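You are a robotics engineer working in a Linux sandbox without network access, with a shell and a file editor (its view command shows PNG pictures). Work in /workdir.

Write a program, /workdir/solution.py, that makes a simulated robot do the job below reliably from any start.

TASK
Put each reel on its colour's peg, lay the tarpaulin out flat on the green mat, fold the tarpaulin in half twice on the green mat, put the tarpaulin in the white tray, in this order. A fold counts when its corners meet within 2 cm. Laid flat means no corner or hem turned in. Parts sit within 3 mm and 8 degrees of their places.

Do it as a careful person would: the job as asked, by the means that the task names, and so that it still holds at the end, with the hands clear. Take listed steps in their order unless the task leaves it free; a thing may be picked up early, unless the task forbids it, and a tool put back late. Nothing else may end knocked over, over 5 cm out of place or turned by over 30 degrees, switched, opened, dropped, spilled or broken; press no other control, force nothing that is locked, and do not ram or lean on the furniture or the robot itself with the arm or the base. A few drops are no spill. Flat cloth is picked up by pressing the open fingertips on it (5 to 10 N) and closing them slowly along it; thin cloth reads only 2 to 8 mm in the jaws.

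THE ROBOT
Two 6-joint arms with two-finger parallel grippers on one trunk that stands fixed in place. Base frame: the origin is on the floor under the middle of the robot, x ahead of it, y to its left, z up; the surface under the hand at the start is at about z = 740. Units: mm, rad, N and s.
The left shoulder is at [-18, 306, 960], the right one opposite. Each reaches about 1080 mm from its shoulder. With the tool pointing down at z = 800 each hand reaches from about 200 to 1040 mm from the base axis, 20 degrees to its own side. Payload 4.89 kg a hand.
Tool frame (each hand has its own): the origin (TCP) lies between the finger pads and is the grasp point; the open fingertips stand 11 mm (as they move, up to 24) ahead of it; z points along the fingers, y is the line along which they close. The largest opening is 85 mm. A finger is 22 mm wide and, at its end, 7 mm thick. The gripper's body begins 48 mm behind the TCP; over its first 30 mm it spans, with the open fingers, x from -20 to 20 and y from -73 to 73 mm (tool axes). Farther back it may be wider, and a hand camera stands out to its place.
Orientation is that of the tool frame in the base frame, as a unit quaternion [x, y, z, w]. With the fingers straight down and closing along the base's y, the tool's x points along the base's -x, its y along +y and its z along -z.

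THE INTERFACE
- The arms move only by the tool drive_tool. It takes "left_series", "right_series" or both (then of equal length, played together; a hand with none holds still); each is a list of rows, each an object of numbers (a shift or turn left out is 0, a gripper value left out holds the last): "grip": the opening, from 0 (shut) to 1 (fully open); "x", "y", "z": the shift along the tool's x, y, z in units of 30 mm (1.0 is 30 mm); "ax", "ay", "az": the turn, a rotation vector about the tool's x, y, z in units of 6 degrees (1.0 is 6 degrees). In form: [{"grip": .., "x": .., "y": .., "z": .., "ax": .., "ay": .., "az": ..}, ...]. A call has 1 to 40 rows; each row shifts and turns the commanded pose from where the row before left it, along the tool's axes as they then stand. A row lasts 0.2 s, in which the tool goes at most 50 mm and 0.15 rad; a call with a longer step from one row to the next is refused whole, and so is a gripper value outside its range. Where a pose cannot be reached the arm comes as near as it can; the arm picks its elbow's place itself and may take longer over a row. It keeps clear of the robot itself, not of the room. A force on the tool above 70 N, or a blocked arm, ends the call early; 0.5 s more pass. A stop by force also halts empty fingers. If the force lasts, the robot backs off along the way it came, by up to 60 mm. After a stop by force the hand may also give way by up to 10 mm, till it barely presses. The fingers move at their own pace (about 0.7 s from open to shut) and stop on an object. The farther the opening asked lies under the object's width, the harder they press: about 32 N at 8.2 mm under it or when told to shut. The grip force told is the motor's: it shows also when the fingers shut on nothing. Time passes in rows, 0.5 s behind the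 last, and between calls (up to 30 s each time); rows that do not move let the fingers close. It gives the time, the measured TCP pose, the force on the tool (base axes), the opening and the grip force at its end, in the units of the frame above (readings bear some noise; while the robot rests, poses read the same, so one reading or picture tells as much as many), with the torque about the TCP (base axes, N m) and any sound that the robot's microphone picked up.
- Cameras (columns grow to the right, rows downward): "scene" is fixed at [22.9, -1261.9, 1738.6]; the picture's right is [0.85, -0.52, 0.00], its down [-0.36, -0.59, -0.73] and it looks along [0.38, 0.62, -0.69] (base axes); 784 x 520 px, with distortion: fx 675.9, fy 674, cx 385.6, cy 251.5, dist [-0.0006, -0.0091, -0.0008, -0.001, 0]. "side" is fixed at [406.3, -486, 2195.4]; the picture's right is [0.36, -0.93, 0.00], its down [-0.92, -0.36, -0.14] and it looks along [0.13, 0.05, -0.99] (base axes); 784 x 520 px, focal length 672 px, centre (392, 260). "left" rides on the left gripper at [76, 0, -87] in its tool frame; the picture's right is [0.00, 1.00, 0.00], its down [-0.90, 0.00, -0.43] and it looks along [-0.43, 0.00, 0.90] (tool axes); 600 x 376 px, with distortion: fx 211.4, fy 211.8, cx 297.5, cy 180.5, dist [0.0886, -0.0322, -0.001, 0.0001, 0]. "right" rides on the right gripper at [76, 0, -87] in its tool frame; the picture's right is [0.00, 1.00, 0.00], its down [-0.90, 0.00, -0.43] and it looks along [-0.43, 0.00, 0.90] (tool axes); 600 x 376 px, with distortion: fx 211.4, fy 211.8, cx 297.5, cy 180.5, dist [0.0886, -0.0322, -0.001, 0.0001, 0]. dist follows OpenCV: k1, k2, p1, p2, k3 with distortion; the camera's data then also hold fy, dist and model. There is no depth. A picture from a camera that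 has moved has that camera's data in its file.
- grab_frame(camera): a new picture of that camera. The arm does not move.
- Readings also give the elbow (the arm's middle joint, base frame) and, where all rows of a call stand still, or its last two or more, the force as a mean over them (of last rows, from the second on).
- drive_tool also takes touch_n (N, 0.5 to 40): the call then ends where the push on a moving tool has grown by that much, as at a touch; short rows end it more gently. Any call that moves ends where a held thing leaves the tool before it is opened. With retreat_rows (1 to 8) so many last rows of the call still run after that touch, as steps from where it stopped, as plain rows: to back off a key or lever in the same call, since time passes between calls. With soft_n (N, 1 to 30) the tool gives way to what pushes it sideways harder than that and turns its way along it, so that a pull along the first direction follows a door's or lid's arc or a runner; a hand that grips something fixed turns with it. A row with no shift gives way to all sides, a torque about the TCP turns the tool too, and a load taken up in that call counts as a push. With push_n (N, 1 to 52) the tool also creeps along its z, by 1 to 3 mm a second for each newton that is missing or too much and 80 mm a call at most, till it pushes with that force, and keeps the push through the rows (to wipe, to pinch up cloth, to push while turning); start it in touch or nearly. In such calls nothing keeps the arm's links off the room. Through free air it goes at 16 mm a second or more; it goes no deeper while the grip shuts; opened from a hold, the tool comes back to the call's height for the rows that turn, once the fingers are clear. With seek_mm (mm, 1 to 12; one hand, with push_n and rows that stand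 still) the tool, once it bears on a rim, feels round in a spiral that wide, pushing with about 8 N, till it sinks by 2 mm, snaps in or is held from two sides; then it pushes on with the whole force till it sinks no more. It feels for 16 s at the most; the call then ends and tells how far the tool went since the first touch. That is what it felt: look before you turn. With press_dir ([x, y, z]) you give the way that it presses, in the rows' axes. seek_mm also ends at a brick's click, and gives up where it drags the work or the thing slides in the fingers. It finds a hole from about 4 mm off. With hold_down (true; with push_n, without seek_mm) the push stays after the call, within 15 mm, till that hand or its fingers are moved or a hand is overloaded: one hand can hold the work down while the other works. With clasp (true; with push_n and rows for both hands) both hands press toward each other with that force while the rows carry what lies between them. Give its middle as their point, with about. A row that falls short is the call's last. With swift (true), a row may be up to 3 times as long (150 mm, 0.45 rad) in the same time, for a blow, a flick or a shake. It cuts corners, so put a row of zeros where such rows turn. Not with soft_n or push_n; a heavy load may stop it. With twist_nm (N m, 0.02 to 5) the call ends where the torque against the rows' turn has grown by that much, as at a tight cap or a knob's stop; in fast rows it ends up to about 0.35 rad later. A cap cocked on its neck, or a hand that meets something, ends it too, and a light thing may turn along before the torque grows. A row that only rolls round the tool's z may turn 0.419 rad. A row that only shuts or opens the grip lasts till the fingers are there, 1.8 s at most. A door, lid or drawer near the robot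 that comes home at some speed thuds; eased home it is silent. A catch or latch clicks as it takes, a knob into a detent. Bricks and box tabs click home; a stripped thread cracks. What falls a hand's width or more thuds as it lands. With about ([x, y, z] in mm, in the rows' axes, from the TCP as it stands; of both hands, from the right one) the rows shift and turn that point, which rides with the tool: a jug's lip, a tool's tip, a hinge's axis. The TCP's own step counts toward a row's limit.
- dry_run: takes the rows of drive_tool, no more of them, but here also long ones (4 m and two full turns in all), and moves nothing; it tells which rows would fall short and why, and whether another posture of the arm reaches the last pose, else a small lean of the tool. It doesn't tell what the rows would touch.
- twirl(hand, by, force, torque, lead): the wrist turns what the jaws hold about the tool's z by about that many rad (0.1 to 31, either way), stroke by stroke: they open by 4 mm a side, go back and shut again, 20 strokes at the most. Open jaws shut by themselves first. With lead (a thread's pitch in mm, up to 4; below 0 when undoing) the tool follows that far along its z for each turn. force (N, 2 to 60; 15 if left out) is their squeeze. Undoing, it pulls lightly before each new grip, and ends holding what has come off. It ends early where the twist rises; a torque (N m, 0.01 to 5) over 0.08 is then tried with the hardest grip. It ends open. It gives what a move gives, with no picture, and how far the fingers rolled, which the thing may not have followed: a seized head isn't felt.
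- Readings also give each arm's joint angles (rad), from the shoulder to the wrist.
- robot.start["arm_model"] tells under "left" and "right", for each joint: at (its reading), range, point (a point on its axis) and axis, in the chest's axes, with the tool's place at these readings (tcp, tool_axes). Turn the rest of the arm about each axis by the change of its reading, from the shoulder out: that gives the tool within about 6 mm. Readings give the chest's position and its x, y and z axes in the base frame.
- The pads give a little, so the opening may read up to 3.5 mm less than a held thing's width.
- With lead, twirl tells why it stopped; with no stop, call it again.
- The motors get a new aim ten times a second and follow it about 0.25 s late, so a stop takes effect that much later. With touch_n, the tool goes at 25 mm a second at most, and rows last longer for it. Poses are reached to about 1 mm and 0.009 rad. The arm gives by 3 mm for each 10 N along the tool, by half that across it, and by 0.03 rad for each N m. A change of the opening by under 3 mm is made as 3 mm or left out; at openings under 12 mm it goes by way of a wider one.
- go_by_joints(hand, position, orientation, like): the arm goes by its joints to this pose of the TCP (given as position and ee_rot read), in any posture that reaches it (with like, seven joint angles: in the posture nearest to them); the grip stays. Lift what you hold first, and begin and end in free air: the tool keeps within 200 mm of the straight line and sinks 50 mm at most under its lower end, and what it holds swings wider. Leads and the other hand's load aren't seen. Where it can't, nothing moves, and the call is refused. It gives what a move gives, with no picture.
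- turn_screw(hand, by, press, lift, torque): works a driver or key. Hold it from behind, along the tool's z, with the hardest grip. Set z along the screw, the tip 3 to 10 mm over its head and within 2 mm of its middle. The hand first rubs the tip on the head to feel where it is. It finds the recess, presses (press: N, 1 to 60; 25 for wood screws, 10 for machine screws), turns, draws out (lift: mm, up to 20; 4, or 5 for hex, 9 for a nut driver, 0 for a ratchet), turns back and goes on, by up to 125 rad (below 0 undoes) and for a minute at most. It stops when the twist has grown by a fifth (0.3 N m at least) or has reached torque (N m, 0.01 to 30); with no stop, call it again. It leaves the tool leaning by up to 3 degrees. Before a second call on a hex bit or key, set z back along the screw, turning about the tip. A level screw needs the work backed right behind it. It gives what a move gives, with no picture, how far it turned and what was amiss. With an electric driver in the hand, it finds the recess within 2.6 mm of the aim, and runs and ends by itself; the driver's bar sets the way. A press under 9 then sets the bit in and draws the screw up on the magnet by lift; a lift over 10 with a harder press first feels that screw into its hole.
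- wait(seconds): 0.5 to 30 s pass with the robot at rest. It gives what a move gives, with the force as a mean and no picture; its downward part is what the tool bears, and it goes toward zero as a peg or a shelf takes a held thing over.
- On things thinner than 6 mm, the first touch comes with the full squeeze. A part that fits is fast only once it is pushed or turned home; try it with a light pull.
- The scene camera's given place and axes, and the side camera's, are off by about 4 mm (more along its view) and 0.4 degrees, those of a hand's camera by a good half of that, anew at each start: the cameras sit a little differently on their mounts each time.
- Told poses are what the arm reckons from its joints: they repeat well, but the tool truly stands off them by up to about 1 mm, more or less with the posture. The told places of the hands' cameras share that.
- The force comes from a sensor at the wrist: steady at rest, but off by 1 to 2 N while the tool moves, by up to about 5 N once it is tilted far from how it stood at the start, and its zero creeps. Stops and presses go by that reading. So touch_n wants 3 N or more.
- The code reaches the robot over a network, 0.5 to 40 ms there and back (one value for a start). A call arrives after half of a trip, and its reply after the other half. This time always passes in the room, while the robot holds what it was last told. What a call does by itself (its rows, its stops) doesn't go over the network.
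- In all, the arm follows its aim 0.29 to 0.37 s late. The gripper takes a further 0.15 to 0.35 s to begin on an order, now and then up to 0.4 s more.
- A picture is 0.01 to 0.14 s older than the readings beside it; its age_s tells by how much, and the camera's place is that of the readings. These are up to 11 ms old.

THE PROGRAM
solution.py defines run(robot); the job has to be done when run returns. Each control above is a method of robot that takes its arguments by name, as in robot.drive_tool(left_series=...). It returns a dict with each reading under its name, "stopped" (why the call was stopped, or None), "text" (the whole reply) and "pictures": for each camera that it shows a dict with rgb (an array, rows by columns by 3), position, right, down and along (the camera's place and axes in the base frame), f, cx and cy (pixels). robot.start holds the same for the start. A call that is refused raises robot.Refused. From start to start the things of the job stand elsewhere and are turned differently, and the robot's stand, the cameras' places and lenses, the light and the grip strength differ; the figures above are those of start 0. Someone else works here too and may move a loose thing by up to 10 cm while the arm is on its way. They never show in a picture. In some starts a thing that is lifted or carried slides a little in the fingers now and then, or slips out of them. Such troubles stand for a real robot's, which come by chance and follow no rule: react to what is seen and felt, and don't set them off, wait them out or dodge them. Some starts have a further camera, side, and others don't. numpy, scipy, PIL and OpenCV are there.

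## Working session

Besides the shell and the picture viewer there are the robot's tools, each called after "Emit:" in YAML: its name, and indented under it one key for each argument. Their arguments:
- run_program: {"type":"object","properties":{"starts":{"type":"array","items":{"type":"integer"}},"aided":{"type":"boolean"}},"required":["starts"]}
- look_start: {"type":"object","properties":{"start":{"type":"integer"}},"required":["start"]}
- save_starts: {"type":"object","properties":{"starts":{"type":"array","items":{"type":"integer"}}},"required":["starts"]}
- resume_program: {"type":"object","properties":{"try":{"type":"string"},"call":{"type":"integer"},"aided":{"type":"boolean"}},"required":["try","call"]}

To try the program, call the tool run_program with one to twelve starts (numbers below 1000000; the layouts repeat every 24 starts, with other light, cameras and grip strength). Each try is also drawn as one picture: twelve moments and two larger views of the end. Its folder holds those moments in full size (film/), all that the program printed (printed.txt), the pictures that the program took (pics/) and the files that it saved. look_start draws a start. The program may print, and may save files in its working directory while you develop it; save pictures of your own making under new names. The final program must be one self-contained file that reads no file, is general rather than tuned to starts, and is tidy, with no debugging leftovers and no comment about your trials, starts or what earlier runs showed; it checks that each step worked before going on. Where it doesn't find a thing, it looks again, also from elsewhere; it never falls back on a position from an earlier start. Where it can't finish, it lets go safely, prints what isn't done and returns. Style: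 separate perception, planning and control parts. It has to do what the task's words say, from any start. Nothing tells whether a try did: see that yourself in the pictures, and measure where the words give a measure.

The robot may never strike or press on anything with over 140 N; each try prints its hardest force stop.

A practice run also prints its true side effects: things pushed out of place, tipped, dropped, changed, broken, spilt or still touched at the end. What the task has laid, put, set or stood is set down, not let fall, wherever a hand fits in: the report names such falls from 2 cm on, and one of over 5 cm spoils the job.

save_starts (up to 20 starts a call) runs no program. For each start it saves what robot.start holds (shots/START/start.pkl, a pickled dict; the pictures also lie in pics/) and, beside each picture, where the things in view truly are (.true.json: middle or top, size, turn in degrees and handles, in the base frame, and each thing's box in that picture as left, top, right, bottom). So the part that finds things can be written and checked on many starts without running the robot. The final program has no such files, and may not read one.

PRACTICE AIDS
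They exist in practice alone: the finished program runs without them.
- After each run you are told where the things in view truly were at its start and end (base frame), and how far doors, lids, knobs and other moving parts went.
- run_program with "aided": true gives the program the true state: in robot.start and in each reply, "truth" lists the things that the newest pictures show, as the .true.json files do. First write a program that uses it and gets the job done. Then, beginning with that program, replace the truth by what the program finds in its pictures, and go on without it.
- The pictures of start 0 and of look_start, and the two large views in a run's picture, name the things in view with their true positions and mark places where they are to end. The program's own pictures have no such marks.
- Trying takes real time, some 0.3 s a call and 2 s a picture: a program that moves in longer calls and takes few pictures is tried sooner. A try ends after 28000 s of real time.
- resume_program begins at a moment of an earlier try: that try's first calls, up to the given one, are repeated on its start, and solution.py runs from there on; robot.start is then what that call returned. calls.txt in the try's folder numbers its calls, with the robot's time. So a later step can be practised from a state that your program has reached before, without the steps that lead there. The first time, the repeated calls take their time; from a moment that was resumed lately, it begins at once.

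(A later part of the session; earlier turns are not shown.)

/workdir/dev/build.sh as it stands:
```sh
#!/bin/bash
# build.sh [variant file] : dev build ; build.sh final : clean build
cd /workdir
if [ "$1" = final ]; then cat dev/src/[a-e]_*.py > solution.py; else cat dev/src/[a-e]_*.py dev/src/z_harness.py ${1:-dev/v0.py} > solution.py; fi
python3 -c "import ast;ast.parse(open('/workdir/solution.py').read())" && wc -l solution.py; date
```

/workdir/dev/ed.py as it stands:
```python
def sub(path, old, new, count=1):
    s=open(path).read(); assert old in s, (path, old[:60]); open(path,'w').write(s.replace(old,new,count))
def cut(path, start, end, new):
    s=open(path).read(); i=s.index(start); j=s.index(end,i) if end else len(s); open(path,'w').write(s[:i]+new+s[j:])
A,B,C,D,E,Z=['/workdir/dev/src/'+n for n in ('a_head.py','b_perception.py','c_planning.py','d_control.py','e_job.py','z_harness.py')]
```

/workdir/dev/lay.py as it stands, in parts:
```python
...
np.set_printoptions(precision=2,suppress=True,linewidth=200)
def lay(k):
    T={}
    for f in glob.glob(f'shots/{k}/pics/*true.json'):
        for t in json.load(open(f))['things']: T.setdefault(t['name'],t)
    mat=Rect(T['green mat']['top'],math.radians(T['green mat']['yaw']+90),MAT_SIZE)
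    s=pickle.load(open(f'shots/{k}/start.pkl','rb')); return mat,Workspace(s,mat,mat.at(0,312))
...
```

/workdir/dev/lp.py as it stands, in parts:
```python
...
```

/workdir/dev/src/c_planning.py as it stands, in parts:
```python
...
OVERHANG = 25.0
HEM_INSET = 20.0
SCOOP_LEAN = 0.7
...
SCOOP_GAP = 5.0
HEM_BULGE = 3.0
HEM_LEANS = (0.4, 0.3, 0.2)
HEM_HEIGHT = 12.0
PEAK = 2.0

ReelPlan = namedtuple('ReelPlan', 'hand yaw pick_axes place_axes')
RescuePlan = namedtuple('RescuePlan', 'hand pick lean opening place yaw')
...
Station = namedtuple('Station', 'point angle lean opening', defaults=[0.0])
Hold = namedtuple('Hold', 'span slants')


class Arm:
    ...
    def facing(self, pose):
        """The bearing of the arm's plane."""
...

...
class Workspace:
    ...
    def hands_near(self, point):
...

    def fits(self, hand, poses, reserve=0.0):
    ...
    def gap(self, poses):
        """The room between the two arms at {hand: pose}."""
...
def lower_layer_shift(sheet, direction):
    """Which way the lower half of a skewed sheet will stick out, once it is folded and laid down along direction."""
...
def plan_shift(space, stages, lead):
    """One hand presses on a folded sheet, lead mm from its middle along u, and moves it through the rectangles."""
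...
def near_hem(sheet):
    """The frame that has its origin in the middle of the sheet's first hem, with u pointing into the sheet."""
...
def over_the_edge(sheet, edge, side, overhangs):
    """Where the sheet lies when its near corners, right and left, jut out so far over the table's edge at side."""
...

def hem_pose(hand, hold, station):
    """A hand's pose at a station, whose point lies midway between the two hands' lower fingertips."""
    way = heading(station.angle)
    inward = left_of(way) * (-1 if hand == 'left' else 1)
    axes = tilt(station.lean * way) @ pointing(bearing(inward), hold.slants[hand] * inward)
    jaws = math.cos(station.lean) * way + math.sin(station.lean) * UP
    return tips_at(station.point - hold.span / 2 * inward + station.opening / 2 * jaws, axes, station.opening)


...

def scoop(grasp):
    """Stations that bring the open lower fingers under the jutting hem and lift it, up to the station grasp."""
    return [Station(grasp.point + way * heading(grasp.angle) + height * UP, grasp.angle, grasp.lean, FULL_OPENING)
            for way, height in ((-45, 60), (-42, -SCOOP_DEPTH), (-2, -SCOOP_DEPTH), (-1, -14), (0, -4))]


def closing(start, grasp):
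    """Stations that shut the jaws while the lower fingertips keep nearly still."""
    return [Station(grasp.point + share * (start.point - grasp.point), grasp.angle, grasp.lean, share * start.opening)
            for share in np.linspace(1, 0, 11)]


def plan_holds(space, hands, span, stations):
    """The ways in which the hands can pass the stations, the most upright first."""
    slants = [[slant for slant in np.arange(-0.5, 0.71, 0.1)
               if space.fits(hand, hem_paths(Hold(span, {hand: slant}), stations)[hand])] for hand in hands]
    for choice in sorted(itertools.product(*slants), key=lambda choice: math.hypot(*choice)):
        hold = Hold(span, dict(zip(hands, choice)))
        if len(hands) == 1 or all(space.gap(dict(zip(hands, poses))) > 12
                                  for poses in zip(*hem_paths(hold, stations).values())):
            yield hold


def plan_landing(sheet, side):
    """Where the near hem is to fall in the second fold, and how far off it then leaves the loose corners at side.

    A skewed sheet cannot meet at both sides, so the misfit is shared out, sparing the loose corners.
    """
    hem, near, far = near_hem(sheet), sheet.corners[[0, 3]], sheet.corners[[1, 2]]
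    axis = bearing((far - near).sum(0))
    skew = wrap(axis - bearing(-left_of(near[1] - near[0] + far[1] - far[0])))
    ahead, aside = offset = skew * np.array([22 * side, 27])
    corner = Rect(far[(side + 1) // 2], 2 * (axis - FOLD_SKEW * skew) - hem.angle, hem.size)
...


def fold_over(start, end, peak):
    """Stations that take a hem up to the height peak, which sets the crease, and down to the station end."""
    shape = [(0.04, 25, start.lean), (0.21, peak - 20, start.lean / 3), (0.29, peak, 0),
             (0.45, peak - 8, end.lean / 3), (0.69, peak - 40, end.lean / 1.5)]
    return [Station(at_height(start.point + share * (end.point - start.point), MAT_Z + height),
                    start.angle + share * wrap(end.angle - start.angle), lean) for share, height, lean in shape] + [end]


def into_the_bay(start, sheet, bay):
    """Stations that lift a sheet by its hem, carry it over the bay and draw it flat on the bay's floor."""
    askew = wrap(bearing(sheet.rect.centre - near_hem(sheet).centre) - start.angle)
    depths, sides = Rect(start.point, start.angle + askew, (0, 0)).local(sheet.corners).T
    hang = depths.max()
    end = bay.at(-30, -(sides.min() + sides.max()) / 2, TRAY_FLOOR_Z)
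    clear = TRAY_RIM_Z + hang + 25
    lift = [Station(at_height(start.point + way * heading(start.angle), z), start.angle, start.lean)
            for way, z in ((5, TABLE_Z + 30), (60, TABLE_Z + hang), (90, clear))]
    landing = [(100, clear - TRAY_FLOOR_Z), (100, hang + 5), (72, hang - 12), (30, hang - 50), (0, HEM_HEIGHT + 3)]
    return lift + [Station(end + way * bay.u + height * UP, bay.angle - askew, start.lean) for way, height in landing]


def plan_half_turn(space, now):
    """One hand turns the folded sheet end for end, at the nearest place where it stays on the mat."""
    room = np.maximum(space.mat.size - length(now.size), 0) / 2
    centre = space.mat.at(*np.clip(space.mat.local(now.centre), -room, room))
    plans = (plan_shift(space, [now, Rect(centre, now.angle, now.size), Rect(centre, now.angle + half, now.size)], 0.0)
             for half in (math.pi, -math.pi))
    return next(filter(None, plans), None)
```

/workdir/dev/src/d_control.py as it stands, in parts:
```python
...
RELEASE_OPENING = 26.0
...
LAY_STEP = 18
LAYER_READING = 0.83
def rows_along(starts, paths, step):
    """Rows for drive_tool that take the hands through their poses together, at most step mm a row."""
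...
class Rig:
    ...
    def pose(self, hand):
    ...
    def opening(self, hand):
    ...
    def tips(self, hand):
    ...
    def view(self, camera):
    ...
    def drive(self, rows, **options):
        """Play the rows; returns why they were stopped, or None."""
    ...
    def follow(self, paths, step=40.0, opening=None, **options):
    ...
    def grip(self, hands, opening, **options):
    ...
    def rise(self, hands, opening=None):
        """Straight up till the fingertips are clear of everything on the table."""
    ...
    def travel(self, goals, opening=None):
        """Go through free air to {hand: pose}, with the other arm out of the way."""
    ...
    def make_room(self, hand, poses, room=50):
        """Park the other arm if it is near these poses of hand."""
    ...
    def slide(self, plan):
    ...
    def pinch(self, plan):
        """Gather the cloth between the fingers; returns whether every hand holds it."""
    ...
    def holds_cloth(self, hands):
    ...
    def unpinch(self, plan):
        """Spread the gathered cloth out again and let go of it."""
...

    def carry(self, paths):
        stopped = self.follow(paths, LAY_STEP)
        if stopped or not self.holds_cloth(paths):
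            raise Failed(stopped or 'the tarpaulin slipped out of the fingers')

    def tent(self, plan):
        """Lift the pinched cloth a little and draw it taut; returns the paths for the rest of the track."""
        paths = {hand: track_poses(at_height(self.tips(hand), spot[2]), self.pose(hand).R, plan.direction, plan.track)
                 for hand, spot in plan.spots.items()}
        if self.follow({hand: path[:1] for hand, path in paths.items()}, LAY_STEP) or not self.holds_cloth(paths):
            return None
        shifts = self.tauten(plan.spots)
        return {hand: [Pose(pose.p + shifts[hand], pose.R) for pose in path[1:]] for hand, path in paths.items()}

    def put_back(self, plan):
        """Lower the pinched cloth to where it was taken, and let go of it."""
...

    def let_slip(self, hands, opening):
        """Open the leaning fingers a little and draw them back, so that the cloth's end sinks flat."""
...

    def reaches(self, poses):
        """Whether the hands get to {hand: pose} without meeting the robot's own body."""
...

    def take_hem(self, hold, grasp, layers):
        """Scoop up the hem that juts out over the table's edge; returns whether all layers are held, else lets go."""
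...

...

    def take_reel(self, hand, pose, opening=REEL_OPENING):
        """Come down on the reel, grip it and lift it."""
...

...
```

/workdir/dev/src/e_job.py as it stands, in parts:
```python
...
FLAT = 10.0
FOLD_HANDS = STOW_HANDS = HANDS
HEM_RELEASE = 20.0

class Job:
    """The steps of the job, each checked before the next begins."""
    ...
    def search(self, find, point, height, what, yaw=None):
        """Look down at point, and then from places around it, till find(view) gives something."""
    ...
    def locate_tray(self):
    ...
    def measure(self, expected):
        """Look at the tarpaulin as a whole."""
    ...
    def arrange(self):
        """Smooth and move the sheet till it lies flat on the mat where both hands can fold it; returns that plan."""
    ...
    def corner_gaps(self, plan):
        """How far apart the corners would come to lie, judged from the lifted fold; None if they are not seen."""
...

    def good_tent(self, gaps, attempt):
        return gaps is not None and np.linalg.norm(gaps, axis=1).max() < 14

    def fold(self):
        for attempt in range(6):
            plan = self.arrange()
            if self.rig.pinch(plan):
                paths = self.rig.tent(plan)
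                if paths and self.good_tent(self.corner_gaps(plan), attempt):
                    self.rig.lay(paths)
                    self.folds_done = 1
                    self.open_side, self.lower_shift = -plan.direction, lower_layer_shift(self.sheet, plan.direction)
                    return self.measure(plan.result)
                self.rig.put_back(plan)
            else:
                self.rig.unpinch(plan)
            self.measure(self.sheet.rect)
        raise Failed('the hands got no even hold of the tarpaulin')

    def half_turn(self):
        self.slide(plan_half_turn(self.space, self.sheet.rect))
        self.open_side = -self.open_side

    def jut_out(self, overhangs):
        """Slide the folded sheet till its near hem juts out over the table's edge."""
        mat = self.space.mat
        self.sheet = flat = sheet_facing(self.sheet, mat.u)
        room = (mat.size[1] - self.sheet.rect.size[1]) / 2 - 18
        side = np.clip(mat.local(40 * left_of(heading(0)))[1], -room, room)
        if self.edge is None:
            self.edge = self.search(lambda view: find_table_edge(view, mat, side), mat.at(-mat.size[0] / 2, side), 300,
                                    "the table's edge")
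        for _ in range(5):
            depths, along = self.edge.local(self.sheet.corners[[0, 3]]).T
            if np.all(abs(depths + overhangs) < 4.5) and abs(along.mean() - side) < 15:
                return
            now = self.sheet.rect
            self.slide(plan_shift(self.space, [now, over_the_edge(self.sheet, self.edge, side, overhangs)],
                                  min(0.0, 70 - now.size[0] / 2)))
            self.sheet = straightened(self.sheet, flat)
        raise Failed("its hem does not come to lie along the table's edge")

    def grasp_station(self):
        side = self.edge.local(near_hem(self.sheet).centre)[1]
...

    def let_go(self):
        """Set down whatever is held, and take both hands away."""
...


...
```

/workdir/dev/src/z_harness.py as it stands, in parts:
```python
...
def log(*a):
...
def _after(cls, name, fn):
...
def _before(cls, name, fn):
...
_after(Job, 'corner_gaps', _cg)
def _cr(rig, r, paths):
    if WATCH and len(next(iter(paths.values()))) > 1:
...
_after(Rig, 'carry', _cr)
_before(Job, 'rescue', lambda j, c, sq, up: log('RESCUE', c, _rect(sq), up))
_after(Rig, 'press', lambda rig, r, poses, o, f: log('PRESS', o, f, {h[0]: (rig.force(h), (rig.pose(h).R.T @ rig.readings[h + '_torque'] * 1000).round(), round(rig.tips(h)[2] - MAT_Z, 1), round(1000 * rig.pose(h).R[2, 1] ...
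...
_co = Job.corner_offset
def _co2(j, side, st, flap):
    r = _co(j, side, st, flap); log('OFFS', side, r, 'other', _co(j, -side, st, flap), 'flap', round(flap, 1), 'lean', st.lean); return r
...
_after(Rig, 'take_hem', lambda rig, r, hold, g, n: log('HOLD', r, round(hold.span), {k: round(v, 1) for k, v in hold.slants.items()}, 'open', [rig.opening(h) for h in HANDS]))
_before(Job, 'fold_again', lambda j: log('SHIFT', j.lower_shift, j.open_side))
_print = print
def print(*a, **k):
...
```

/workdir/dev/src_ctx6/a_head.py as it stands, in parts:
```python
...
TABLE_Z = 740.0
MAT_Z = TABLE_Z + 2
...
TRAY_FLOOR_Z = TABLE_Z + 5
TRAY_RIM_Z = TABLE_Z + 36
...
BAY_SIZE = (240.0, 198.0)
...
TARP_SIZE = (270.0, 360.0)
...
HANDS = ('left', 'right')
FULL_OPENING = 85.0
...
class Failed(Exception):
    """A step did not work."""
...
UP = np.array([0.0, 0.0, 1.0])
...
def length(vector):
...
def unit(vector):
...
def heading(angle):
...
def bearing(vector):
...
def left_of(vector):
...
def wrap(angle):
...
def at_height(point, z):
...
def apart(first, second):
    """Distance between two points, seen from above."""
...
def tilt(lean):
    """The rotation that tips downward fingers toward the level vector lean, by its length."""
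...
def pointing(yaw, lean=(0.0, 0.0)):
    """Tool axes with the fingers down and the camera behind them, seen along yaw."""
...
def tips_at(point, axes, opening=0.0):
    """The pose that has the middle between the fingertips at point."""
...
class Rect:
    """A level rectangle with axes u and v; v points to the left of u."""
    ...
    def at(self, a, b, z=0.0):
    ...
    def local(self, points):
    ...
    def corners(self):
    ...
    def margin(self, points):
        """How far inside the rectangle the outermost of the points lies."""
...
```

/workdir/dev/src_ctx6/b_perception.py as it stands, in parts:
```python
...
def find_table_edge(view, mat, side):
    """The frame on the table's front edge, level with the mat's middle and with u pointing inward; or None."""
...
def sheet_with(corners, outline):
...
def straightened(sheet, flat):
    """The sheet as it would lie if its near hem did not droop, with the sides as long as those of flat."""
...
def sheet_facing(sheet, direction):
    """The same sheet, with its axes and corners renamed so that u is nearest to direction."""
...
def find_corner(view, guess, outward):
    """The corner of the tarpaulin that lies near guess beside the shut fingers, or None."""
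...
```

```bash
cd /workdir; cat > /tmp/e2.py <<'EOF'
exec(open('/workdir/dev/ed.py').read())
sub(C,"Hold = namedtuple('Hold', 'span slants')\n","Grip = namedtuple('Grip', 'aside slant')\nHemPlan = namedtuple('HemPlan', 'grips grasp stations')\n")
cut(C,'def hem_pose(','def scoop(','''def hem_pose(hand, grip, station):
    """A hand's pose at a station, whose point lies on the line through the lower fingertips, at the hem's middle."""
    way = heading(station.angle)
    inward = left_of(way) * (-1 if hand == 'left' else 1)
    axes = tilt(station.lean * way) @ pointing(bearing(inward), grip.slant * inward)
    jaws = math.cos(station.lean) * way + math.sin(station.lean) * UP
    return tips_at(station.point + grip.aside * left_of(way) + station.opening / 2 * jaws, axes, station.opening)


def hem_paths(grips, stations):
    return {hand: [hem_pose(hand, grip, station) for station in stations] for hand, grip in grips.items()}


''')
cut(C,'def plan_holds(','def plan_landing(','''def hem_plans(space, asides, grasp, stations):
    """The ways in which the hands, {hand: place along the hem}, can scoop it up and carry it; upright ones first."""
    stations_all = scoop(grasp) + stations
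    usable = [[grip for grip in (Grip(aside, slant) for slant in np.arange(-0.5, 0.71, 0.1))
               if space.fits(hand, hem_paths({hand: grip}, stations_all)[hand])] for hand, aside in asides.items()]
    for choice in sorted(itertools.product(*usable), key=lambda choice: sum(grip.slant ** 2 for grip in choice)):
        grips = dict(zip(asides, choice))
        if len(grips) == 1 or all(space.gap(dict(zip(grips, poses))) > 12
                                  for poses in zip(*hem_paths(grips, stations_all).values())):
            yield HemPlan(grips, grasp, stations)


def both_corners(sheet):
    aside = near_hem(sheet).size[1] / 2 - HEM_INSET
    return {'left': aside, 'right': -aside}


def flap(sheet, grasp):
    """How far the hem will stand out beyond the fingertips, once it is folded over."""
    return (grasp.point - near_hem(sheet).centre) @ heading(grasp.angle) + SCOOP_GAP


''')
cut(C,'def fold_over(','def plan_half_turn(','''def fold_over(start, end, peak):
    """Stations that take a hem up to the height peak, which sets the crease, and down to the station end."""
    shape = [(0.04, 25, start.lean), (0.21, peak - 20, start.lean / 3), (0.29, peak, 0),
             (0.45, peak - 8, end.lean / 3), (0.69, peak - 40, end.lean / 1.5)]
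    return [Station(at_height(start.point + share * (end.point - start.point), MAT_Z + height),
                    start.angle + share * wrap(end.angle - start.angle), lean) for share, height, lean in shape] + [end]


def second_fold_plans(space, sheet, grasp, side):
    """The ways to fold the near hem onto the far one: with both hands, or else with one at its middle."""
    landing, _ = plan_landing(sheet, side)
    peak = apart(landing.centre, near_hem(sheet).centre) / 2 - flap(sheet, grasp) + PEAK
    for asides, lean in itertools.product((both_corners(sheet), {space.hands_near(landing.centre)[0]: 0.0}), HEM_LEANS):
        end = Station(landing.at(-flap(sheet, grasp), 0, MAT_Z + HEM_HEIGHT), landing.angle, -lean)
        yield from hem_plans(space, asides, grasp, fold_over(grasp, end, peak))


def corrected(plan, ahead, aside):
    """The plan of a fold whose hem is to fall so much farther ahead and to the left."""
    end, peak = plan.stations[-1], max(station.point[2] for station in plan.stations) - MAT_Z
    end = end._replace(point=Rect(end.point, end.angle, (0, 0)).at(ahead, aside, end.point[2]))
    return plan._replace(stations=fold_over(plan.grasp, end, peak + 0.6 * ahead))


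def into_the_bay(start, sheet, bay, flipped):
    """Stations that lift a sheet by its hem, carry it over the bay and draw it flat on the bay's floor."""
    askew = wrap(bearing(sheet.rect.centre - near_hem(sheet).centre) - start.angle)
    depths, sides = Rect(start.point, start.angle + askew, (0, 0)).local(sheet.corners).T
    hang, way = depths.max(), -1 if flipped else 1
    clear = TRAY_RIM_Z + hang + 25
    leans = start.lean * np.array([1, 0.4, 0, 0, 0, -0.3, -0.6, -0.85] if flipped else [1] * 8)
    lift = [(at_height(start.point + ahead * heading(start.angle), z), start.angle)
            for ahead, z in ((5, TABLE_Z + 30), (60, TABLE_Z + hang), (90, clear))]
    landing = [(bay.at(way * ahead, -(sides.min() + sides.max()) / 2, TRAY_FLOOR_Z + height), bay.angle - way * askew)
               for ahead, height in ((65, clear - TRAY_FLOOR_Z), (65, hang + 5), (37, hang - 12), (-5, hang - 50),
                                     (-35, HEM_HEIGHT + 3))]
    return [Station(point, angle, lean) for (point, angle), lean in zip(lift + landing, leans)]


def stow_plans(space, sheet, grasp, side, bay):
    """The ways to lay the folded sheet in the bay: with both hands, or else with one near the loose corners at side.

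    In one hand the sheet curls toward its underside; laid down the other way up, it falls open again.
    """
    yield from hem_plans(space, both_corners(sheet), grasp, into_the_bay(grasp, sheet, bay, False))
    for flipped in (True, False):
        yield from hem_plans(space, {space.hands_near(bay.centre)[0]: side * LONE_ASIDE}, grasp,
                             into_the_bay(grasp, sheet, bay, flipped))


''')
sub(C,'PEAK = 2.0\n','PEAK = 2.0\nLONE_ASIDE = 40.0\n')

cut(D,'    def carry(','    def tent(','''    def carry(self, paths):
        """Take the held cloth along the paths; if a hand loses it, go back the same way and return False."""
        paths = {hand: [self.pose(hand)] + path for hand, path in paths.items()}
        if not self.follow({hand: path[1:] for hand, path in paths.items()}, LAY_STEP) and self.holds_cloth(paths):
            return True
        hand, path = next(iter(paths.items()))
        now = self.pose(hand).p
        leg = np.argmin([length(a.p - now) + length(b.p - now) - length(a.p - b.p) for a, b in zip(path, path[1:])])
        self.follow({hand: path[leg::-1] for hand, path in paths.items()}, LAY_STEP)
        return False

''')
cut(D,'    def lay(','    def let_slip(','')
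cut(D,'    def take_hem(','    def take_reel(','''    def take_hem(self, plan, layers):
        """Scoop up the hem that juts out over the table's edge; returns whether so many layers are held."""
        stations = scoop(plan.grasp)
        self.rise(HANDS)
        if len(plan.grips) == 1:
            self.make_room(*next(iter(hem_paths(plan.grips, stations + plan.stations).items())))
        self.travel({hand: path[0] for hand, path in hem_paths(plan.grips, stations).items()}, FULL_OPENING)
        for part, step in ((stations[1:3], 15), (stations[3:], 8)):
            stopped = self.follow(hem_paths(plan.grips, part), step)
            if stopped:
                raise Failed(stopped)
        self.work_jaws(plan.grips, closing(plan.grasp)[1:])
        return all(self.opening(hand) > layers * LAYER_READING for hand in plan.grips)

    def leave_hem(self, plan):
        """Undo take_hem."""
        self.work_jaws(plan.grips, closing(plan.grasp)[-2::-1])
        self.follow(hem_paths(plan.grips, scoop(plan.grasp)[-2::-1]), 15)

    def work_jaws(self, grips, stations):
        rows = rows_along({hand: self.pose(hand) for hand in grips}, hem_paths(grips, stations), 20)
        for part in rows.values():
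            for row, station in zip(part, stations):
                row['grip'] = station.opening / FULL_OPENING
            part += [{'x': 0.0}] * 2
        self.drive(rows)

''')
cut(C,'def closing(','def hem_plans(','''def closing(grasp):
    """Stations that shut the jaws after the scoop, while the lower fingertips keep nearly still."""
    return [Station(grasp.point - 4 * share * UP, grasp.angle, grasp.lean, share * FULL_OPENING)
            for share in np.linspace(1, 0, 11)]


''')

cut(E,'    def good_tent(','    def let_go(','''    def fold(self):
        rig = self.rig
        for _ in range(6):
            plan = self.arrange()
            if rig.pinch(plan):
                paths = rig.tent(plan)
                gaps = self.corner_gaps(plan) if paths else None
                if gaps is not None and np.linalg.norm(gaps, axis=1).max() < EVEN and rig.carry(paths):
                    rig.let_slip(HANDS, RELEASE_OPENING)
                    self.open_side, self.lower_shift = -plan.direction, lower_layer_shift(self.sheet, plan.direction)
                    return self.check_fold(plan.result)
                rig.put_back(plan)
            else:
                rig.unpinch(plan)
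            self.measure(self.sheet.rect)
        raise Failed('the hands got no even hold of the tarpaulin')

    def check_fold(self, expected):
        self.folds_done += 1
        self.measure(expected)
        self.check_shape(self.space.mat, 'on the mat')

    def check_shape(self, place, where):
        """The tarpaulin has to have the size that its folds give it, and to lie within place."""
        size = np.divide(TARP_SIZE, (self.folds_done, 2))
        if np.abs(np.sort(self.sheet.rect.size) - np.sort(size)).max() > SIZE_TOLERANCE:
            raise Failed(f'it does not lie neatly folded {where}')
        if place.margin(self.sheet.corners) < -15:
            raise Failed(f'it does not lie wholly {where}')

    def half_turn(self):
        self.slide(plan_half_turn(self.space, self.sheet.rect))
        self.open_side = -self.open_side

    def loose_side(self):
        """1 if the loose corners lie on the left, seen from the table's edge, and -1 if on the right."""
        return 1 if self.open_side @ self.space.mat.v > 0 else -1

    def jut_out(self, flat, overhangs):
        """Slide the folded sheet, whose shape is that of flat, till its near hem juts out over the table's edge."""
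        mat = self.space.mat
        room = (mat.size[1] - flat.rect.size[1]) / 2 - 18
        side = np.clip(mat.local(40 * left_of(heading(0)))[1], -room, room)
        if self.edge is None:
            self.edge = self.search(lambda view: find_table_edge(view, mat, side), mat.at(-mat.size[0] / 2, side), 300,
                                    "the table's edge")
        for _ in range(5):
            self.sheet = straightened(self.sheet, flat)
            depths, along = self.edge.local(self.sheet.corners[[0, 3]]).T
            if np.all(abs(depths + overhangs) < 4.5) and abs(along.mean() - side) < 15:
                return Station(self.edge.at(-SCOOP_GAP, along.mean(), TABLE_Z + 5), self.edge.angle, SCOOP_LEAN)
            now = self.sheet.rect
            self.slide(plan_shift(self.space, [now, over_the_edge(self.sheet, self.edge, side, overhangs)],
                                  min(0.0, 70 - now.size[0] / 2)))
        raise Failed("its hem does not come to lie along the table's edge")

    def carry_by_hem(self, overhangs, plans):
        """Take all layers of the near hem at the table's edge, and carry it by the first usable of plans(grasp)."""
        rig = self.rig
        flat = self.sheet = sheet_facing(self.sheet, self.space.mat.u)
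        for more in (0, 3, 6):
            grasp = self.jut_out(flat, overhangs + more)
            plan = next((plan for plan in plans(grasp)
                         if rig.reaches({hand: path[1] for hand, path in hem_paths(plan.grips, scoop(grasp)).items()})),
                        None)
            if plan is None:
                raise Failed("the hands cannot reach the hem at the table's edge")
            if rig.take_hem(plan, 2 ** self.folds_done) and rig.carry(hem_paths(plan.grips, plan.stations)):
                return plan
            print('The fingers did not hold the whole hem.')
            rig.leave_hem(plan)
            self.measure(self.sheet.rect)
        raise Failed('the fingers got no hold of its hem')

    def fold_again(self):
        if self.lower_shift @ self.space.mat.u > 2:
            self.half_turn()
        side = self.loose_side()
        plan = self.carry_by_hem(np.full(2, OVERHANG),
                                 lambda grasp: second_fold_plans(self.space, self.sheet, grasp, side))
        landing, wanted = plan_landing(self.sheet, side)
        for tolerance in (4.0, 5.0, 6.0):
            offset = self.corner_offset(plan, side)
            if offset is None or np.all(abs(offset - wanted) < tolerance):
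                break
            plan = corrected(plan, *(offset - wanted))
            if not self.rig.carry(hem_paths(plan.grips, plan.stations[-2:2:-1] + plan.stations[2:])):
                break
        self.rig.let_slip(plan.grips, HEM_RELEASE)
        half = self.sheet.rect.size[0] / 2
        self.check_fold(Rect(landing.at(-half / 2, 0), landing.angle, (half, landing.size[1])))

    def corner_offset(self, plan, side):
        """How far the lower corner at side lies ahead and to the left of where the held one will fall; None if unseen."""
        if len(plan.grips) == 1:
            return None
        hand = 'left' if side > 0 else 'right'
        held = Rect(self.rig.tips(hand), plan.stations[-1].angle, (0, 0))
        landing = held.at(flap(self.sheet, plan.grasp), side * (HEM_INSET - HEM_BULGE), MAT_Z + 2)
        corner = find_corner(self.rig.view(hand), landing, unit(held.u + side * held.v))
        return None if corner is None else held.local(corner) - held.local(landing)

    def stow(self):
        self.half_turn()
        self.locate_tray()
        side, bay = self.loose_side(), self.tray.bay.facing(self.space.mat.u)
        plan = self.carry_by_hem(OVERHANG + np.array([7, 0])[::side],
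                                 lambda grasp: stow_plans(self.space, self.sheet, grasp, side, bay))
        self.rig.let_slip(plan.grips, HEM_RELEASE - 4)
        self.measure(Rect(bay.centre, bay.angle, self.sheet.rect.size))
        self.check_shape(bay, 'in the tray')

''')
sub(E,'FOLD_HANDS = STOW_HANDS = HANDS\n','EVEN = 14.0\nSIZE_TOLERANCE = 25.0\n')
cut(Z,'def _co2','_before(Job, \'fold_again\'','''def _co2(j, plan, side):
    r = _co(j, plan, side); log('OFFS', side, r, 'other', _co(j, plan, -side), 'flap', round(flap(j.sheet, plan.grasp), 1), 'lean', plan.stations[-1].lean, 'want', plan_landing(j.sheet, side)[1]); return r
Job.corner_offset = _co2
_after(Rig, 'take_hem', lambda rig, r, plan, n: log('HOLD', r, {k: np.round(v, 1) for k, v in plan.grips.items()}, 'open', [rig.opening(h) for h in HANDS]))
''')
cut(Z,'def _cr(','_before(Job, \'rescue\'','')
EOF
python3 /tmp/e2.py && dev/build.sh && cat > dev/t15.py <<'E'
exec(open('/workdir/dev/lay.py').read())
for k in (0,1,4,5,6,8,9,11):
    mat,space=lay(k)
    side=np.clip(mat.local(40*left_of(heading(0)))[1],-97,97)
    g=Station(mat.at(-215,side,745),mat.angle,SCOOP_LEAN)
    sh=sheet_with(np.array([mat.at(-235,side-86),mat.at(40,side-68),mat.at(34,side+112),mat.at(-235,side+86)]),None)
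    t=time.time(); p=next(second_fold_plans(space,sh,g,-1),None)
    sh=sheet_with(Rect(mat.at(-170,side),mat.angle,(137,180)).corners(),None)
    q=next(stow_plans(space,sh,g,1,Rect(mat.at(43,-335),mat.angle,BAY_SIZE)),None)
    print(k,round(side),[x and ({h:np.round(v,1) for h,v in x.grips.items()},round(x.stations[-1].lean,2)) for x in (p,q)],round(time.time()-t,1))
E
python3 dev/t15.py
```

```text
1844 solution.py
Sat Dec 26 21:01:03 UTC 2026
0 -97 [({'right': array([ 0., -0.])}, -0.4), ({'right': array([40., -0.])}, np.float64(-0.6))] 0.1
1 -97 [({'left': array([66., -0.]), 'right': array([-66. ,   0.4])}, -0.4), ({'left': array([70., -0.]), 'right': array([-70.,  -0.])}, np.float64(0.7))] 0.0
4 -97 [({'left': array([66., -0.]), 'right': array([-66. ,   0.4])}, -0.4), ({'left': array([70., -0.]), 'right': array([-70.,  -0.])}, np.float64(0.7))] 0.0
5 -97 [({'left': array([66., -0.]), 'right': array([-66. ,   0.1])}, -0.4), ({'left': array([70., -0.]), 'right': array([-70.,  -0.])}, np.float64(0.7))] 0.0
6 -97 [({'left': array([66., -0.]), 'right': array([-66. ,   0.6])}, -0.4), ({'left': array([70., -0.]), 'right': array([-70.,  -0.])}, np.float64(0.7))] 0.0
8 -97 [({'left': array([66., -0.]), 'right': array([-66. ,   0.1])}, -0.4), ({'left': array([70., -0.]), 'right': array([-70.,  -0.])}, np.float64(0.7))] 0.0
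9 -97 [({'left': array([66., -0.]), 'right': array([-66. ,   0.1])}, -0.4), ({'left': array([70., -0.]), 'right': array([-70.,  -0.])}, np.float64(0.7))] 0.0
11 -97 [({'left': array([66., -0.]), 'right': array([-66. ,   0.6])}, -0.2), ({'left': array([70., -0.]), 'right': array([-70.,  -0.])}, np.float64(0.7))] 0.1
```

```bash
cd /workdir; cat > /tmp/e3.py <<'EOF'
exec(open('/workdir/dev/ed.py').read())
cut(D,'    def carry(','    def tent(','''    def carry(self, paths):
        """Take the held cloth along the paths, with a halt before it comes down; returns whether it is still held.

        If it is not, the hands go back the way they came.
        """
        paths = {hand: [self.pose(hand)] + path for hand, path in paths.items()}
        lead = next(iter(paths))
        points = np.array([pose.p for pose in paths[lead]])
        halt = np.flatnonzero(points[:, 2] > points[:, 2].max() - 5)[-1] + 1
        for part in (slice(1, halt), slice(halt, None)):
            if self.follow({hand: path[part] for hand, path in paths.items()}, LAY_STEP) or not self.holds_cloth(paths):
                away = np.linalg.norm(points - self.pose(lead).p, axis=1)
                leg = np.argmin(away[:-1] + away[1:] - np.linalg.norm(np.diff(points, axis=0), axis=1))
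                self.follow({hand: path[leg::-1] for hand, path in paths.items()}, LAY_STEP)
                return False
        return True

''')
EOF
python3 /tmp/e3.py; dev/build.sh
```

```text
1850 solution.py
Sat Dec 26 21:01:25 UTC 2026
```

Emit:
run_program:
  starts: [0,11,6,10,13,19]
  aided: true

```text
start 0: the program ran to its end; ended at 302 s after 167 calls; force stops 0; side effects: none; picture: runs/034_start0/film.png
truly, at the start (base frame, mm): red strap reel middle [610.0, -623.0, 755.0], turned -151.0 degrees; yellow strap reel middle [541.0, -532.0, 755.0], turned -167.0 degrees; green strap reel middle [606.0, -323.0, 755.0], turned -153.0 degrees; black strap reel middle [485.0, -445.0, 755.0], turned 73.0 degrees; tarpaulin middle [882.0, -227.0, 741.0], its own corners [[1109.0, -261.0, 745.0], [856.0, -9.0, 743.0], [664.0, -189.0, 745.0], [917.0, -445.0, 741.0]], 100% lying open; green mat top [636.0, -438.0, 742.0], turned -135.0 degrees; white tray top [430.0, -706.0, 745.0], turned -135.0 degrees; white tray middle [403.0, -679.0, 758.0], turned -135.0 degrees; bearing packet middle [308.0, -810.0, 749.0], turned -141.0 degrees; spare servo middle [232.0, -733.0, 750.0], turned -127.0 degrees; spares box left side middle [231.0, -849.0, 741.0], turned to -0.0 degrees (shut 90.0, open 0.0); spares box left back ear middle [293.0, -912.0, 741.0], turned to 0.0 degrees (shut 90.0, open 0.0); spares box left front ear middle [168.0, -786.0, 741.0], turned to -0.0 degrees (shut 90.0, open 0.0)
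truly, at the end (base frame, mm): red strap reel middle [365.0, -538.0, 758.0], turned -151.0 degrees; yellow strap reel middle [331.0, -573.0, 758.0], turned -167.0 degrees; green strap reel middle [296.0, -608.0, 758.0], turned -152.0 degrees; black strap reel middle [261.0, -642.0, 758.0], turned 73.0 degrees; tarpaulin middle [441.0, -687.0, 760.0], its own corners [[543.0, -686.0, 746.0], [495.0, -686.0, 761.0], [531.0, -694.0, 760.0], [518.0, -692.0, 773.0]], 18% lying open; green mat top [636.0, -438.0, 742.0], turned -135.0 degrees; white tray top [429.0, -705.0, 745.0], turned -135.0 degrees; white tray middle [402.0, -679.0, 758.0], turned -135.0 degrees; bearing packet middle [308.0, -810.0, 749.0], turned -141.0 degrees; spare servo middle [232.0, -733.0, 750.0], turned -127.0 degrees; spares box left side middle [231.0, -849.0, 741.0], turned to -0.0 degrees (shut 90.0, open 0.0); spares box left front ear middle [168.0, -786.0, 741.0], turned to -0.0 degrees (shut 90.0, open 0.0); spares box left back ear middle [293.0, -912.0, 741.0], turned to 0.0 degrees (shut 90.0, open 0.0); spares box left lid wing middle [350.0, -982.0, 741.0], turned to 0.0 degrees (shut 90.0, open 0.0)
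truly, parts that move: spares box left side turns from 90 (shut) to 0 (open) degrees: -0 at the start, -0 to -0 on the way, -0 at the end; spares box left back ear turns from 90 (shut) to 0 (open) degrees: 0 at the start, 0 to 0 on the way, 0 at the end; spares box left front ear turns from 90 (shut) to 0 (open) degrees: -0 at the start, -0 to -0 on the way, -0 at the end; spares box inner wall turns from 90 (shut) to 0 (open) degrees: -0 at the start, -0 to -0 on the way, -0 at the end; spares box wall top turns from 90 (shut) to 0 (open) degrees: -0 at the start, -0 to -0 on the way, -0 at the end; spares box front wall turns from 90 (shut) to 0 (open) degrees: -0 at the start, -0 to -0 on the way, -0 at the end; spares box left lid wing turns from 90 (shut) to 0 (open) degrees: 0 at the start, 0 to 0 on the way, 0 at the end; spares box back wall turns from 90 (shut) to 0 (open) degrees: -0 at the start, -0 to -0 on the way, -0 at the end
Stopped: it does not lie neatly folded in the tray.
Not done: the tarpaulin in the tray.

start 11: the program ran to its end; ended at 299 s after 165 calls; force stops 0; side effects: none; picture: runs/034_start11/film.png
truly, at the start (base frame, mm): red strap reel middle [861.0, 227.0, 755.0], turned 114.0 degrees; yellow strap reel middle [831.0, 55.0, 755.0], turned -160.0 degrees; green strap reel middle [770.0, 235.0, 755.0], turned -39.0 degrees; black strap reel middle [821.0, 147.0, 755.0], turned 113.0 degrees; tarpaulin middle [860.0, 553.0, 741.0], its own corners [[1050.0, 689.0, 740.0], [690.0, 696.0, 736.0], [675.0, 426.0, 744.0], [1036.0, 419.0, 741.0]], 100% lying open; green mat top [810.0, 240.0, 742.0], turned -90.0 degrees; white tray top [853.0, -95.0, 745.0], turned -90.0 degrees; white tray middle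 [815.0, -95.0, 758.0], turned -90.0 degrees; spare servo middle [732.0, -255.0, 750.0], turned -82.0 degrees; spares box left front ear middle [725.0, -337.0, 741.0], turned to -0.0 degrees (shut 90.0, open 0.0); bearing packet middle [840.0, -255.0, 749.0], turned -96.0 degrees
truly, at the end (base frame, mm): red strap reel middle [690.0, -22.0, 758.0], turned 114.0 degrees; yellow strap reel middle [690.0, -70.0, 758.0], turned -161.0 degrees; green strap reel middle [690.0, -119.0, 758.0], turned -40.0 degrees; black strap reel middle [691.0, -169.0, 758.0], turned 113.0 degrees; tarpaulin middle [849.0, -95.0, 752.0], its own corners [[789.0, -5.0, 750.0], [789.0, -12.0, 749.0], [790.0, -11.0, 748.0], [796.0, -14.0, 746.0]], 26% lying open; green mat top [810.0, 240.0, 742.0], turned -90.0 degrees; white tray top [853.0, -95.0, 745.0], turned -90.0 degrees; spare servo middle [732.0, -255.0, 750.0], turned -82.0 degrees; spares box inner wall middle [666.0, -450.0, 741.0], turned to -0.0 degrees (shut 90.0, open 0.0); spares box left front ear middle [725.0, -337.0, 741.0], turned to -0.0 degrees (shut 90.0, open 0.0); spares box wall top middle [695.0, -450.0, 741.0], turned to -0.0 degrees (shut 90.0, open 0.0); spares box front wall middle [725.0, -450.0, 741.0], turned to -0.0 degrees (shut 90.0, open 0.0)
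truly, parts that move: spares box left front ear turns from 90 (shut) to 0 (open) degrees: -0 at the start, -0 to -0 on the way, -0 at the end; spares box left side turns from 90 (shut) to 0 (open) degrees: -0 at the start, -0 to -0 on the way, -0 at the end; spares box inner wall turns from 90 (shut) to 0 (open) degrees: -0 at the start, -0 to -0 on the way, -0 at the end; spares box wall top turns from 90 (shut) to 0 (open) degrees: -0 at the start, -0 to -0 on the way, -0 at the end; spares box front wall turns from 90 (shut) to 0 (open) degrees: -0 at the start, -0 to -0 on the way, -0 at the end; spares box left back ear turns from 90 (shut) to 0 (open) degrees: 0 at the start, 0 to 0 on the way, 0 at the end; spares box left lid wing turns from 90 (shut) to 0 (open) degrees: 0 at the start, 0 to 0 on the way, 0 at the end; spares box back wall turns from 90 (shut) to 0 (open) degrees: -0 at the start, -0 to -0 on the way, -0 at the end
Done.

start 6: the program ran to its end; ended at 354 s after 195 calls; force stops 0; side effects: none; picture: runs/034_start6/film.png
truly, at the start (base frame, mm): red strap reel middle [785.0, 91.0, 755.0], turned -55.0 degrees; yellow strap reel middle [732.0, 235.0, 755.0], turned -132.0 degrees; green strap reel middle [707.0, 154.0, 755.0], turned -127.0 degrees; black strap reel middle [874.0, 143.0, 755.0], turned -52.0 degrees; tarpaulin middle [765.0, 554.0, 741.0], its own corners [[952.0, 693.0, 736.0], [592.0, 693.0, 737.0], [583.0, 423.0, 744.0], [944.0, 424.0, 743.0]], 100% lying open; green mat top [760.0, 240.0, 742.0], turned -90.0 degrees; white tray top [803.0, -95.0, 745.0], turned -90.0 degrees; white tray middle [765.0, -95.0, 758.0], turned -90.0 degrees; spare servo middle [682.0, -255.0, 750.0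], turned -82.0 degrees; bearing packet middle [790.0, -255.0, 749.0], turned -96.0 degrees; spares box left front ear middle [675.0, -337.0, 741.0], turned to -0.0 degrees (shut 90.0, open 0.0)
truly, at the end (base frame, mm): red strap reel middle [640.0, -22.0, 758.0], turned -54.0 degrees; yellow strap reel middle [640.0, -70.0, 758.0], turned -132.0 degrees; green strap reel middle [640.0, -119.0, 758.0], turned -127.0 degrees; black strap reel middle [640.0, -168.0, 758.0], turned -51.0 degrees; tarpaulin middle [802.0, -95.0, 752.0], its own corners [[748.0, -5.0, 750.0], [749.0, -11.0, 749.0], [741.0, -10.0, 747.0], [754.0, -16.0, 746.0]], 26% lying open; green mat top [760.0, 240.0, 742.0], turned -90.0 degrees; white tray top [803.0, -95.0, 745.0], turned -90.0 degrees; spare servo middle [682.0, -255.0, 750.0], turned -82.0 degrees; spares box left front ear middle [675.0, -337.0, 741.0], turned to -0.0 degrees (shut 90.0, open 0.0); spares box inner wall middle [616.0, -450.0, 741.0], turned to -0.0 degrees (shut 90.0, open 0.0); spares box wall top middle [645.0, -450.0, 741.0], turned to -0.0 degrees (shut 90.0, open 0.0); spares box front wall middle [675.0, -450.0, 741.0], turned to -0.0 degrees (shut 90.0, open 0.0); spares box left side middle [764.0, -337.0, 741.0], turned to -0.0 degrees (shut 90.0, open 0.0)
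truly, parts that move: spares box left front ear turns from 90 (shut) to 0 (open) degrees: -0 at the start, -0 to -0 on the way, -0 at the end; spares box left side turns from 90 (shut) to 0 (open) degrees: -0 at the start, -0 to -0 on the way, -0 at the end; spares box inner wall turns from 90 (shut) to 0 (open) degrees: -0 at the start, -0 to -0 on the way, -0 at the end; spares box wall top turns from 90 (shut) to 0 (open) degrees: -0 at the start, -0 to -0 on the way, -0 at the end; spares box front wall turns from 90 (shut) to 0 (open) degrees: -0 at the start, -0 to -0 on the way, -0 at the end; spares box left back ear turns from 90 (shut) to 0 (open) degrees: 0 at the start, 0 to 0 on the way, 0 at the end; spares box left lid wing turns from 90 (shut) to 0 (open) degrees: 0 at the start, 0 to 0 on the way, 0 at the end; spares box back wall turns from 90 (shut) to 0 (open) degrees: -0 at the start, -0 to -0 on the way, -0 at the end
Done.

start 10: the program ran to its end; ended at 331 s after 178 calls; force stops 0; side effects: none; picture: runs/034_start10/film.png
truly, at the start (base frame, mm): red strap reel middle [689.0, 93.0, 755.0], turned 13.0 degrees; yellow strap reel middle [779.0, 223.0, 755.0], turned -94.0 degrees; green strap reel middle [794.0, 128.0, 755.0], turned 144.0 degrees; black strap reel middle [714.0, 148.0, 755.0], turned -67.0 degrees; tarpaulin middle [719.0, 521.0, 741.0], its own corners [[893.0, 642.0, 715.0], [558.0, 648.0, 764.0], [538.0, 392.0, 745.0], [899.0, 396.0, 743.0]], 98% lying open; green mat top [710.0, 190.0, 742.0], turned -90.0 degrees; white tray top [753.0, -145.0, 745.0], turned -90.0 degrees; white tray middle [715.0, -145.0, 758.0], turned -90.0 degrees; spare servo middle [632.0, -305.0, 750.0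], turned -82.0 degrees
truly, at the end (base frame, mm): red strap reel middle [589.0, -72.0, 758.0], turned 14.0 degrees; yellow strap reel middle [589.0, -120.0, 758.0], turned -94.0 degrees; green strap reel middle [590.0, -170.0, 758.0], turned 134.0 degrees; black strap reel middle [590.0, -219.0, 758.0], turned -68.0 degrees; tarpaulin middle [744.0, -146.0, 752.0], its own corners [[684.0, -56.0, 755.0], [686.0, -62.0, 754.0], [683.0, -62.0, 751.0], [684.0, -66.0, 746.0]], 26% lying open; green mat top [710.0, 190.0, 742.0], turned -90.0 degrees; white tray top [753.0, -145.0, 745.0], turned -90.0 degrees; spare servo middle [632.0, -305.0, 750.0], turned -82.0 degrees; spares box left front ear middle [625.0, -387.0, 741.0], turned to -0.0 degrees (shut 90.0, open 0.0); spares box inner wall middle [566.0, -500.0, 741.0], turned to -0.0 degrees (shut 90.0, open 0.0); spares box wall top middle [595.0, -500.0, 741.0], turned to -0.0 degrees (shut 90.0, open 0.0); spares box front wall middle [625.0, -500.0, 741.0], turned to -0.0 degrees (shut 90.0, open 0.0); spares box left side middle [714.0, -387.0, 741.0], turned to -0.0 degrees (shut 90.0, open 0.0); bearing packet middle [740.0, -305.0, 749.0], turned -96.0 degrees; spares box middle [714.0, -500.0, 741.0], turned -90.0 degrees; spares box right front ear middle [625.0, -613.0, 741.0], turned to -0.0 degrees (shut 90.0, open 0.0)
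truly, parts that move: spares box left front ear turns from 90 (shut) to 0 (open) degrees: -0 at the start, -0 to -0 on the way, -0 at the end; spares box left side turns from 90 (shut) to 0 (open) degrees: -0 at the start, -0 to -0 on the way, -0 at the end; spares box inner wall turns from 90 (shut) to 0 (open) degrees: -0 at the start, -0 to -0 on the way, -0 at the end; spares box wall top turns from 90 (shut) to 0 (open) degrees: -0 at the start, -0 to -0 on the way, -0 at the end; spares box front wall turns from 90 (shut) to 0 (open) degrees: -0 at the start, -0 to -0 on the way, -0 at the end; spares box left back ear turns from 90 (shut) to 0 (open) degrees: 0 at the start, 0 to 0 on the way, 0 at the end; spares box left lid wing turns from 90 (shut) to 0 (open) degrees: 0 at the start, 0 to 0 on the way, 0 at the end; spares box right side turns from 90 (shut) to 0 (open) degrees: -0 at the start, -0 to -0 on the way, -0 at the end
The green reel: stopped in row 7 (left hand): the held thing left the tool; the commanded pose is now the measured one.
Done.

start 13: the program ran to its end; ended at 300 s after 165 calls; force stops 0; side effects: none; picture: runs/034_start13/film.png
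truly, at the start (base frame, mm): red strap reel middle [660.0, 205.0, 755.0], turned 90.0 degrees; yellow strap reel middle [652.0, 109.0, 755.0], turned -106.0 degrees; green strap reel middle [771.0, 179.0, 755.0], turned -19.0 degrees; black strap reel middle [606.0, 184.0, 755.0], turned 129.0 degrees; tarpaulin middle [683.0, 506.0, 741.0], its own corners [[875.0, 639.0, 739.0], [516.0, 649.0, 744.0], [497.0, 382.0, 744.0], [857.0, 369.0, 741.0]], 100% lying open; green mat top [660.0, 190.0, 742.0], turned -90.0 degrees; white tray top [703.0, -145.0, 745.0], turned -90.0 degrees; white tray middle [665.0, -145.0, 758.0], turned -90.0 degrees; spare servo middle [582.0, -305.0, 750.0], turned -82.0 degrees; bearing packet middle [690.0, -305.0, 749.0], turned -96.0 degrees; spares box left front ear middle [575.0, -387.0, 741.0], turned to -0.0 degrees (shut 90.0, open 0.0)
truly, at the end (base frame, mm): red strap reel middle [539.0, -72.0, 758.0], turned 91.0 degrees; yellow strap reel middle [540.0, -122.0, 758.0], turned -105.0 degrees; green strap reel middle [540.0, -170.0, 758.0], turned -18.0 degrees; black strap reel middle [540.0, -220.0, 758.0], turned 166.0 degrees; tarpaulin middle [699.0, -143.0, 752.0], its own corners [[639.0, -53.0, 749.0], [641.0, -60.0, 748.0], [639.0, -57.0, 746.0], [651.0, -61.0, 746.0]], 26% lying open; green mat top [660.0, 190.0, 742.0], turned -90.0 degrees; white tray top [703.0, -145.0, 745.0], turned -90.0 degrees; spares box left front ear middle [575.0, -387.0, 741.0], turned to -0.0 degrees (shut 90.0, open 0.0); spares box inner wall middle [516.0, -500.0, 741.0], turned to -0.0 degrees (shut 90.0, open 0.0); spare servo middle [582.0, -305.0, 750.0], turned -82.0 degrees; spares box wall top middle [545.0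, -500.0, 741.0], turned to -0.0 degrees (shut 90.0, open 0.0); spares box front wall middle [575.0, -500.0, 741.0], turned to -0.0 degrees (shut 90.0, open 0.0); spares box left side middle [664.0, -387.0, 741.0], turned to -0.0 degrees (shut 90.0, open 0.0); spares box middle [664.0, -500.0, 741.0], turned -90.0 degrees; bearing packet middle [690.0, -305.0, 749.0], turned -96.0 degrees; spares box right front ear middle [575.0, -613.0, 741.0], turned to -0.0 degrees (shut 90.0, open 0.0)
truly, parts that move: spares box left front ear turns from 90 (shut) to 0 (open) degrees: -0 at the start, -0 to -0 on the way, -0 at the end; spares box left side turns from 90 (shut) to 0 (open) degrees: -0 at the start, -0 to -0 on the way, -0 at the end; spares box inner wall turns from 90 (shut) to 0 (open) degrees: -0 at the start, -0 to -0 on the way, -0 at the end; spares box wall top turns from 90 (shut) to 0 (open) degrees: -0 at the start, -0 to -0 on the way, -0 at the end; spares box front wall turns from 90 (shut) to 0 (open) degrees: -0 at the start, -0 to -0 on the way, -0 at the end; spares box left back ear turns from 90 (shut) to 0 (open) degrees: 0 at the start, 0 to 0 on the way, 0 at the end; spares box left lid wing turns from 90 (shut) to 0 (open) degrees: 0 at the start, 0 to 0 on the way, 0 at the end; spares box right side turns from 90 (shut) to 0 (open) degrees: -0 at the start, -0 to -0 on the way, -0 at the end
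Done.

start 19: the program ran to its end; ended at 304 s after 167 calls; force stops 0; side effects: none; picture: runs/034_start19/film.png
truly, at the start (base frame, mm): red strap reel middle [573.0, 73.0, 755.0], turned 102.0 degrees; yellow strap reel middle [522.0, 12.0, 755.0], turned -11.0 degrees; green strap reel middle [492.0, 238.0, 755.0], turned -25.0 degrees; black strap reel middle [655.0, 44.0, 755.0], turned -24.0 degrees; tarpaulin middle [563.0, 463.0, 741.0], its own corners [[750.0, 596.0, 731.0], [396.0, 599.0, 744.0], [381.0, 337.0, 745.0], [739.0, 331.0, 743.0]], 100% lying open; green mat top [560.0, 140.0, 742.0], turned -90.0 degrees; white tray top [603.0, -195.0, 745.0], turned -90.0 degrees; white tray middle [565.0, -195.0, 758.0], turned -90.0 degrees; bearing packet middle [590.0, -355.0, 749.0], turned -96.0 degrees; spare servo middle [482.0, -355.0, 750.0], turned -82.0 degrees
truly, at the end (base frame, mm): red strap reel middle [440.0, -122.0, 758.0], turned 103.0 degrees; yellow strap reel middle [440.0, -171.0, 758.0], turned -11.0 degrees; green strap reel middle [440.0, -219.0, 758.0], turned -25.0 degrees; black strap reel middle [440.0, -268.0, 758.0], turned -23.0 degrees; tarpaulin middle [601.0, -196.0, 752.0], its own corners [[540.0, -105.0, 749.0], [540.0, -115.0, 748.0], [541.0, -112.0, 746.0], [552.0, -117.0, 746.0]], 25% lying open; green mat top [560.0, 140.0, 742.0], turned -90.0 degrees; white tray top [603.0, -195.0, 745.0], turned -90.0 degrees; spares box left front ear middle [475.0, -437.0, 741.0], turned to -0.0 degrees (shut 90.0, open 0.0); spares box front wall middle [475.0, -550.0, 741.0], turned to -0.0 degrees (shut 90.0, open 0.0); spares box wall top middle [445.0, -550.0, 741.0], turned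 to -0.0 degrees (shut 90.0, open 0.0); spare servo middle [482.0, -355.0, 750.0], turned -82.0 degrees; spares box inner wall middle [416.0, -550.0, 741.0], turned to -0.0 degrees (shut 90.0, open 0.0); spares box left side middle [564.0, -437.0, 741.0], turned to -0.0 degrees (shut 90.0, open 0.0); spares box middle [564.0, -550.0, 741.0], turned -90.0 degrees; bearing packet middle [590.0, -355.0, 749.0], turned -96.0 degrees; spares box left back ear middle [652.0, -437.0, 741.0], turned to 0.0 degrees (shut 90.0, open 0.0)
truly, parts that move: spares box left front ear turns from 90 (shut) to 0 (open) degrees: -0 at the start, -0 to -0 on the way, -0 at the end; spares box left side turns from 90 (shut) to 0 (open) degrees: -0 at the start, -0 to -0 on the way, -0 at the end; spares box inner wall turns from 90 (shut) to 0 (open) degrees: -0 at the start, -0 to -0 on the way, -0 at the end; spares box wall top turns from 90 (shut) to 0 (open) degrees: -0 at the start, -0 to -0 on the way, -0 at the end; spares box front wall turns from 90 (shut) to 0 (open) degrees: -0 at the start, -0 to -0 on the way, -0 at the end; spares box left back ear turns from 90 (shut) to 0 (open) degrees: 0 at the start, 0 to 0 on the way, 0 at the end; spares box left lid wing turns from 90 (shut) to 0 (open) degrees: 0 at the start, 0 to 0 on the way, 0 at the end; spares box right front ear turns from 90 (shut) to 0 (open) degrees: -0 at the start, -0 to -0 on the way, -0 at the end
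Done.
```

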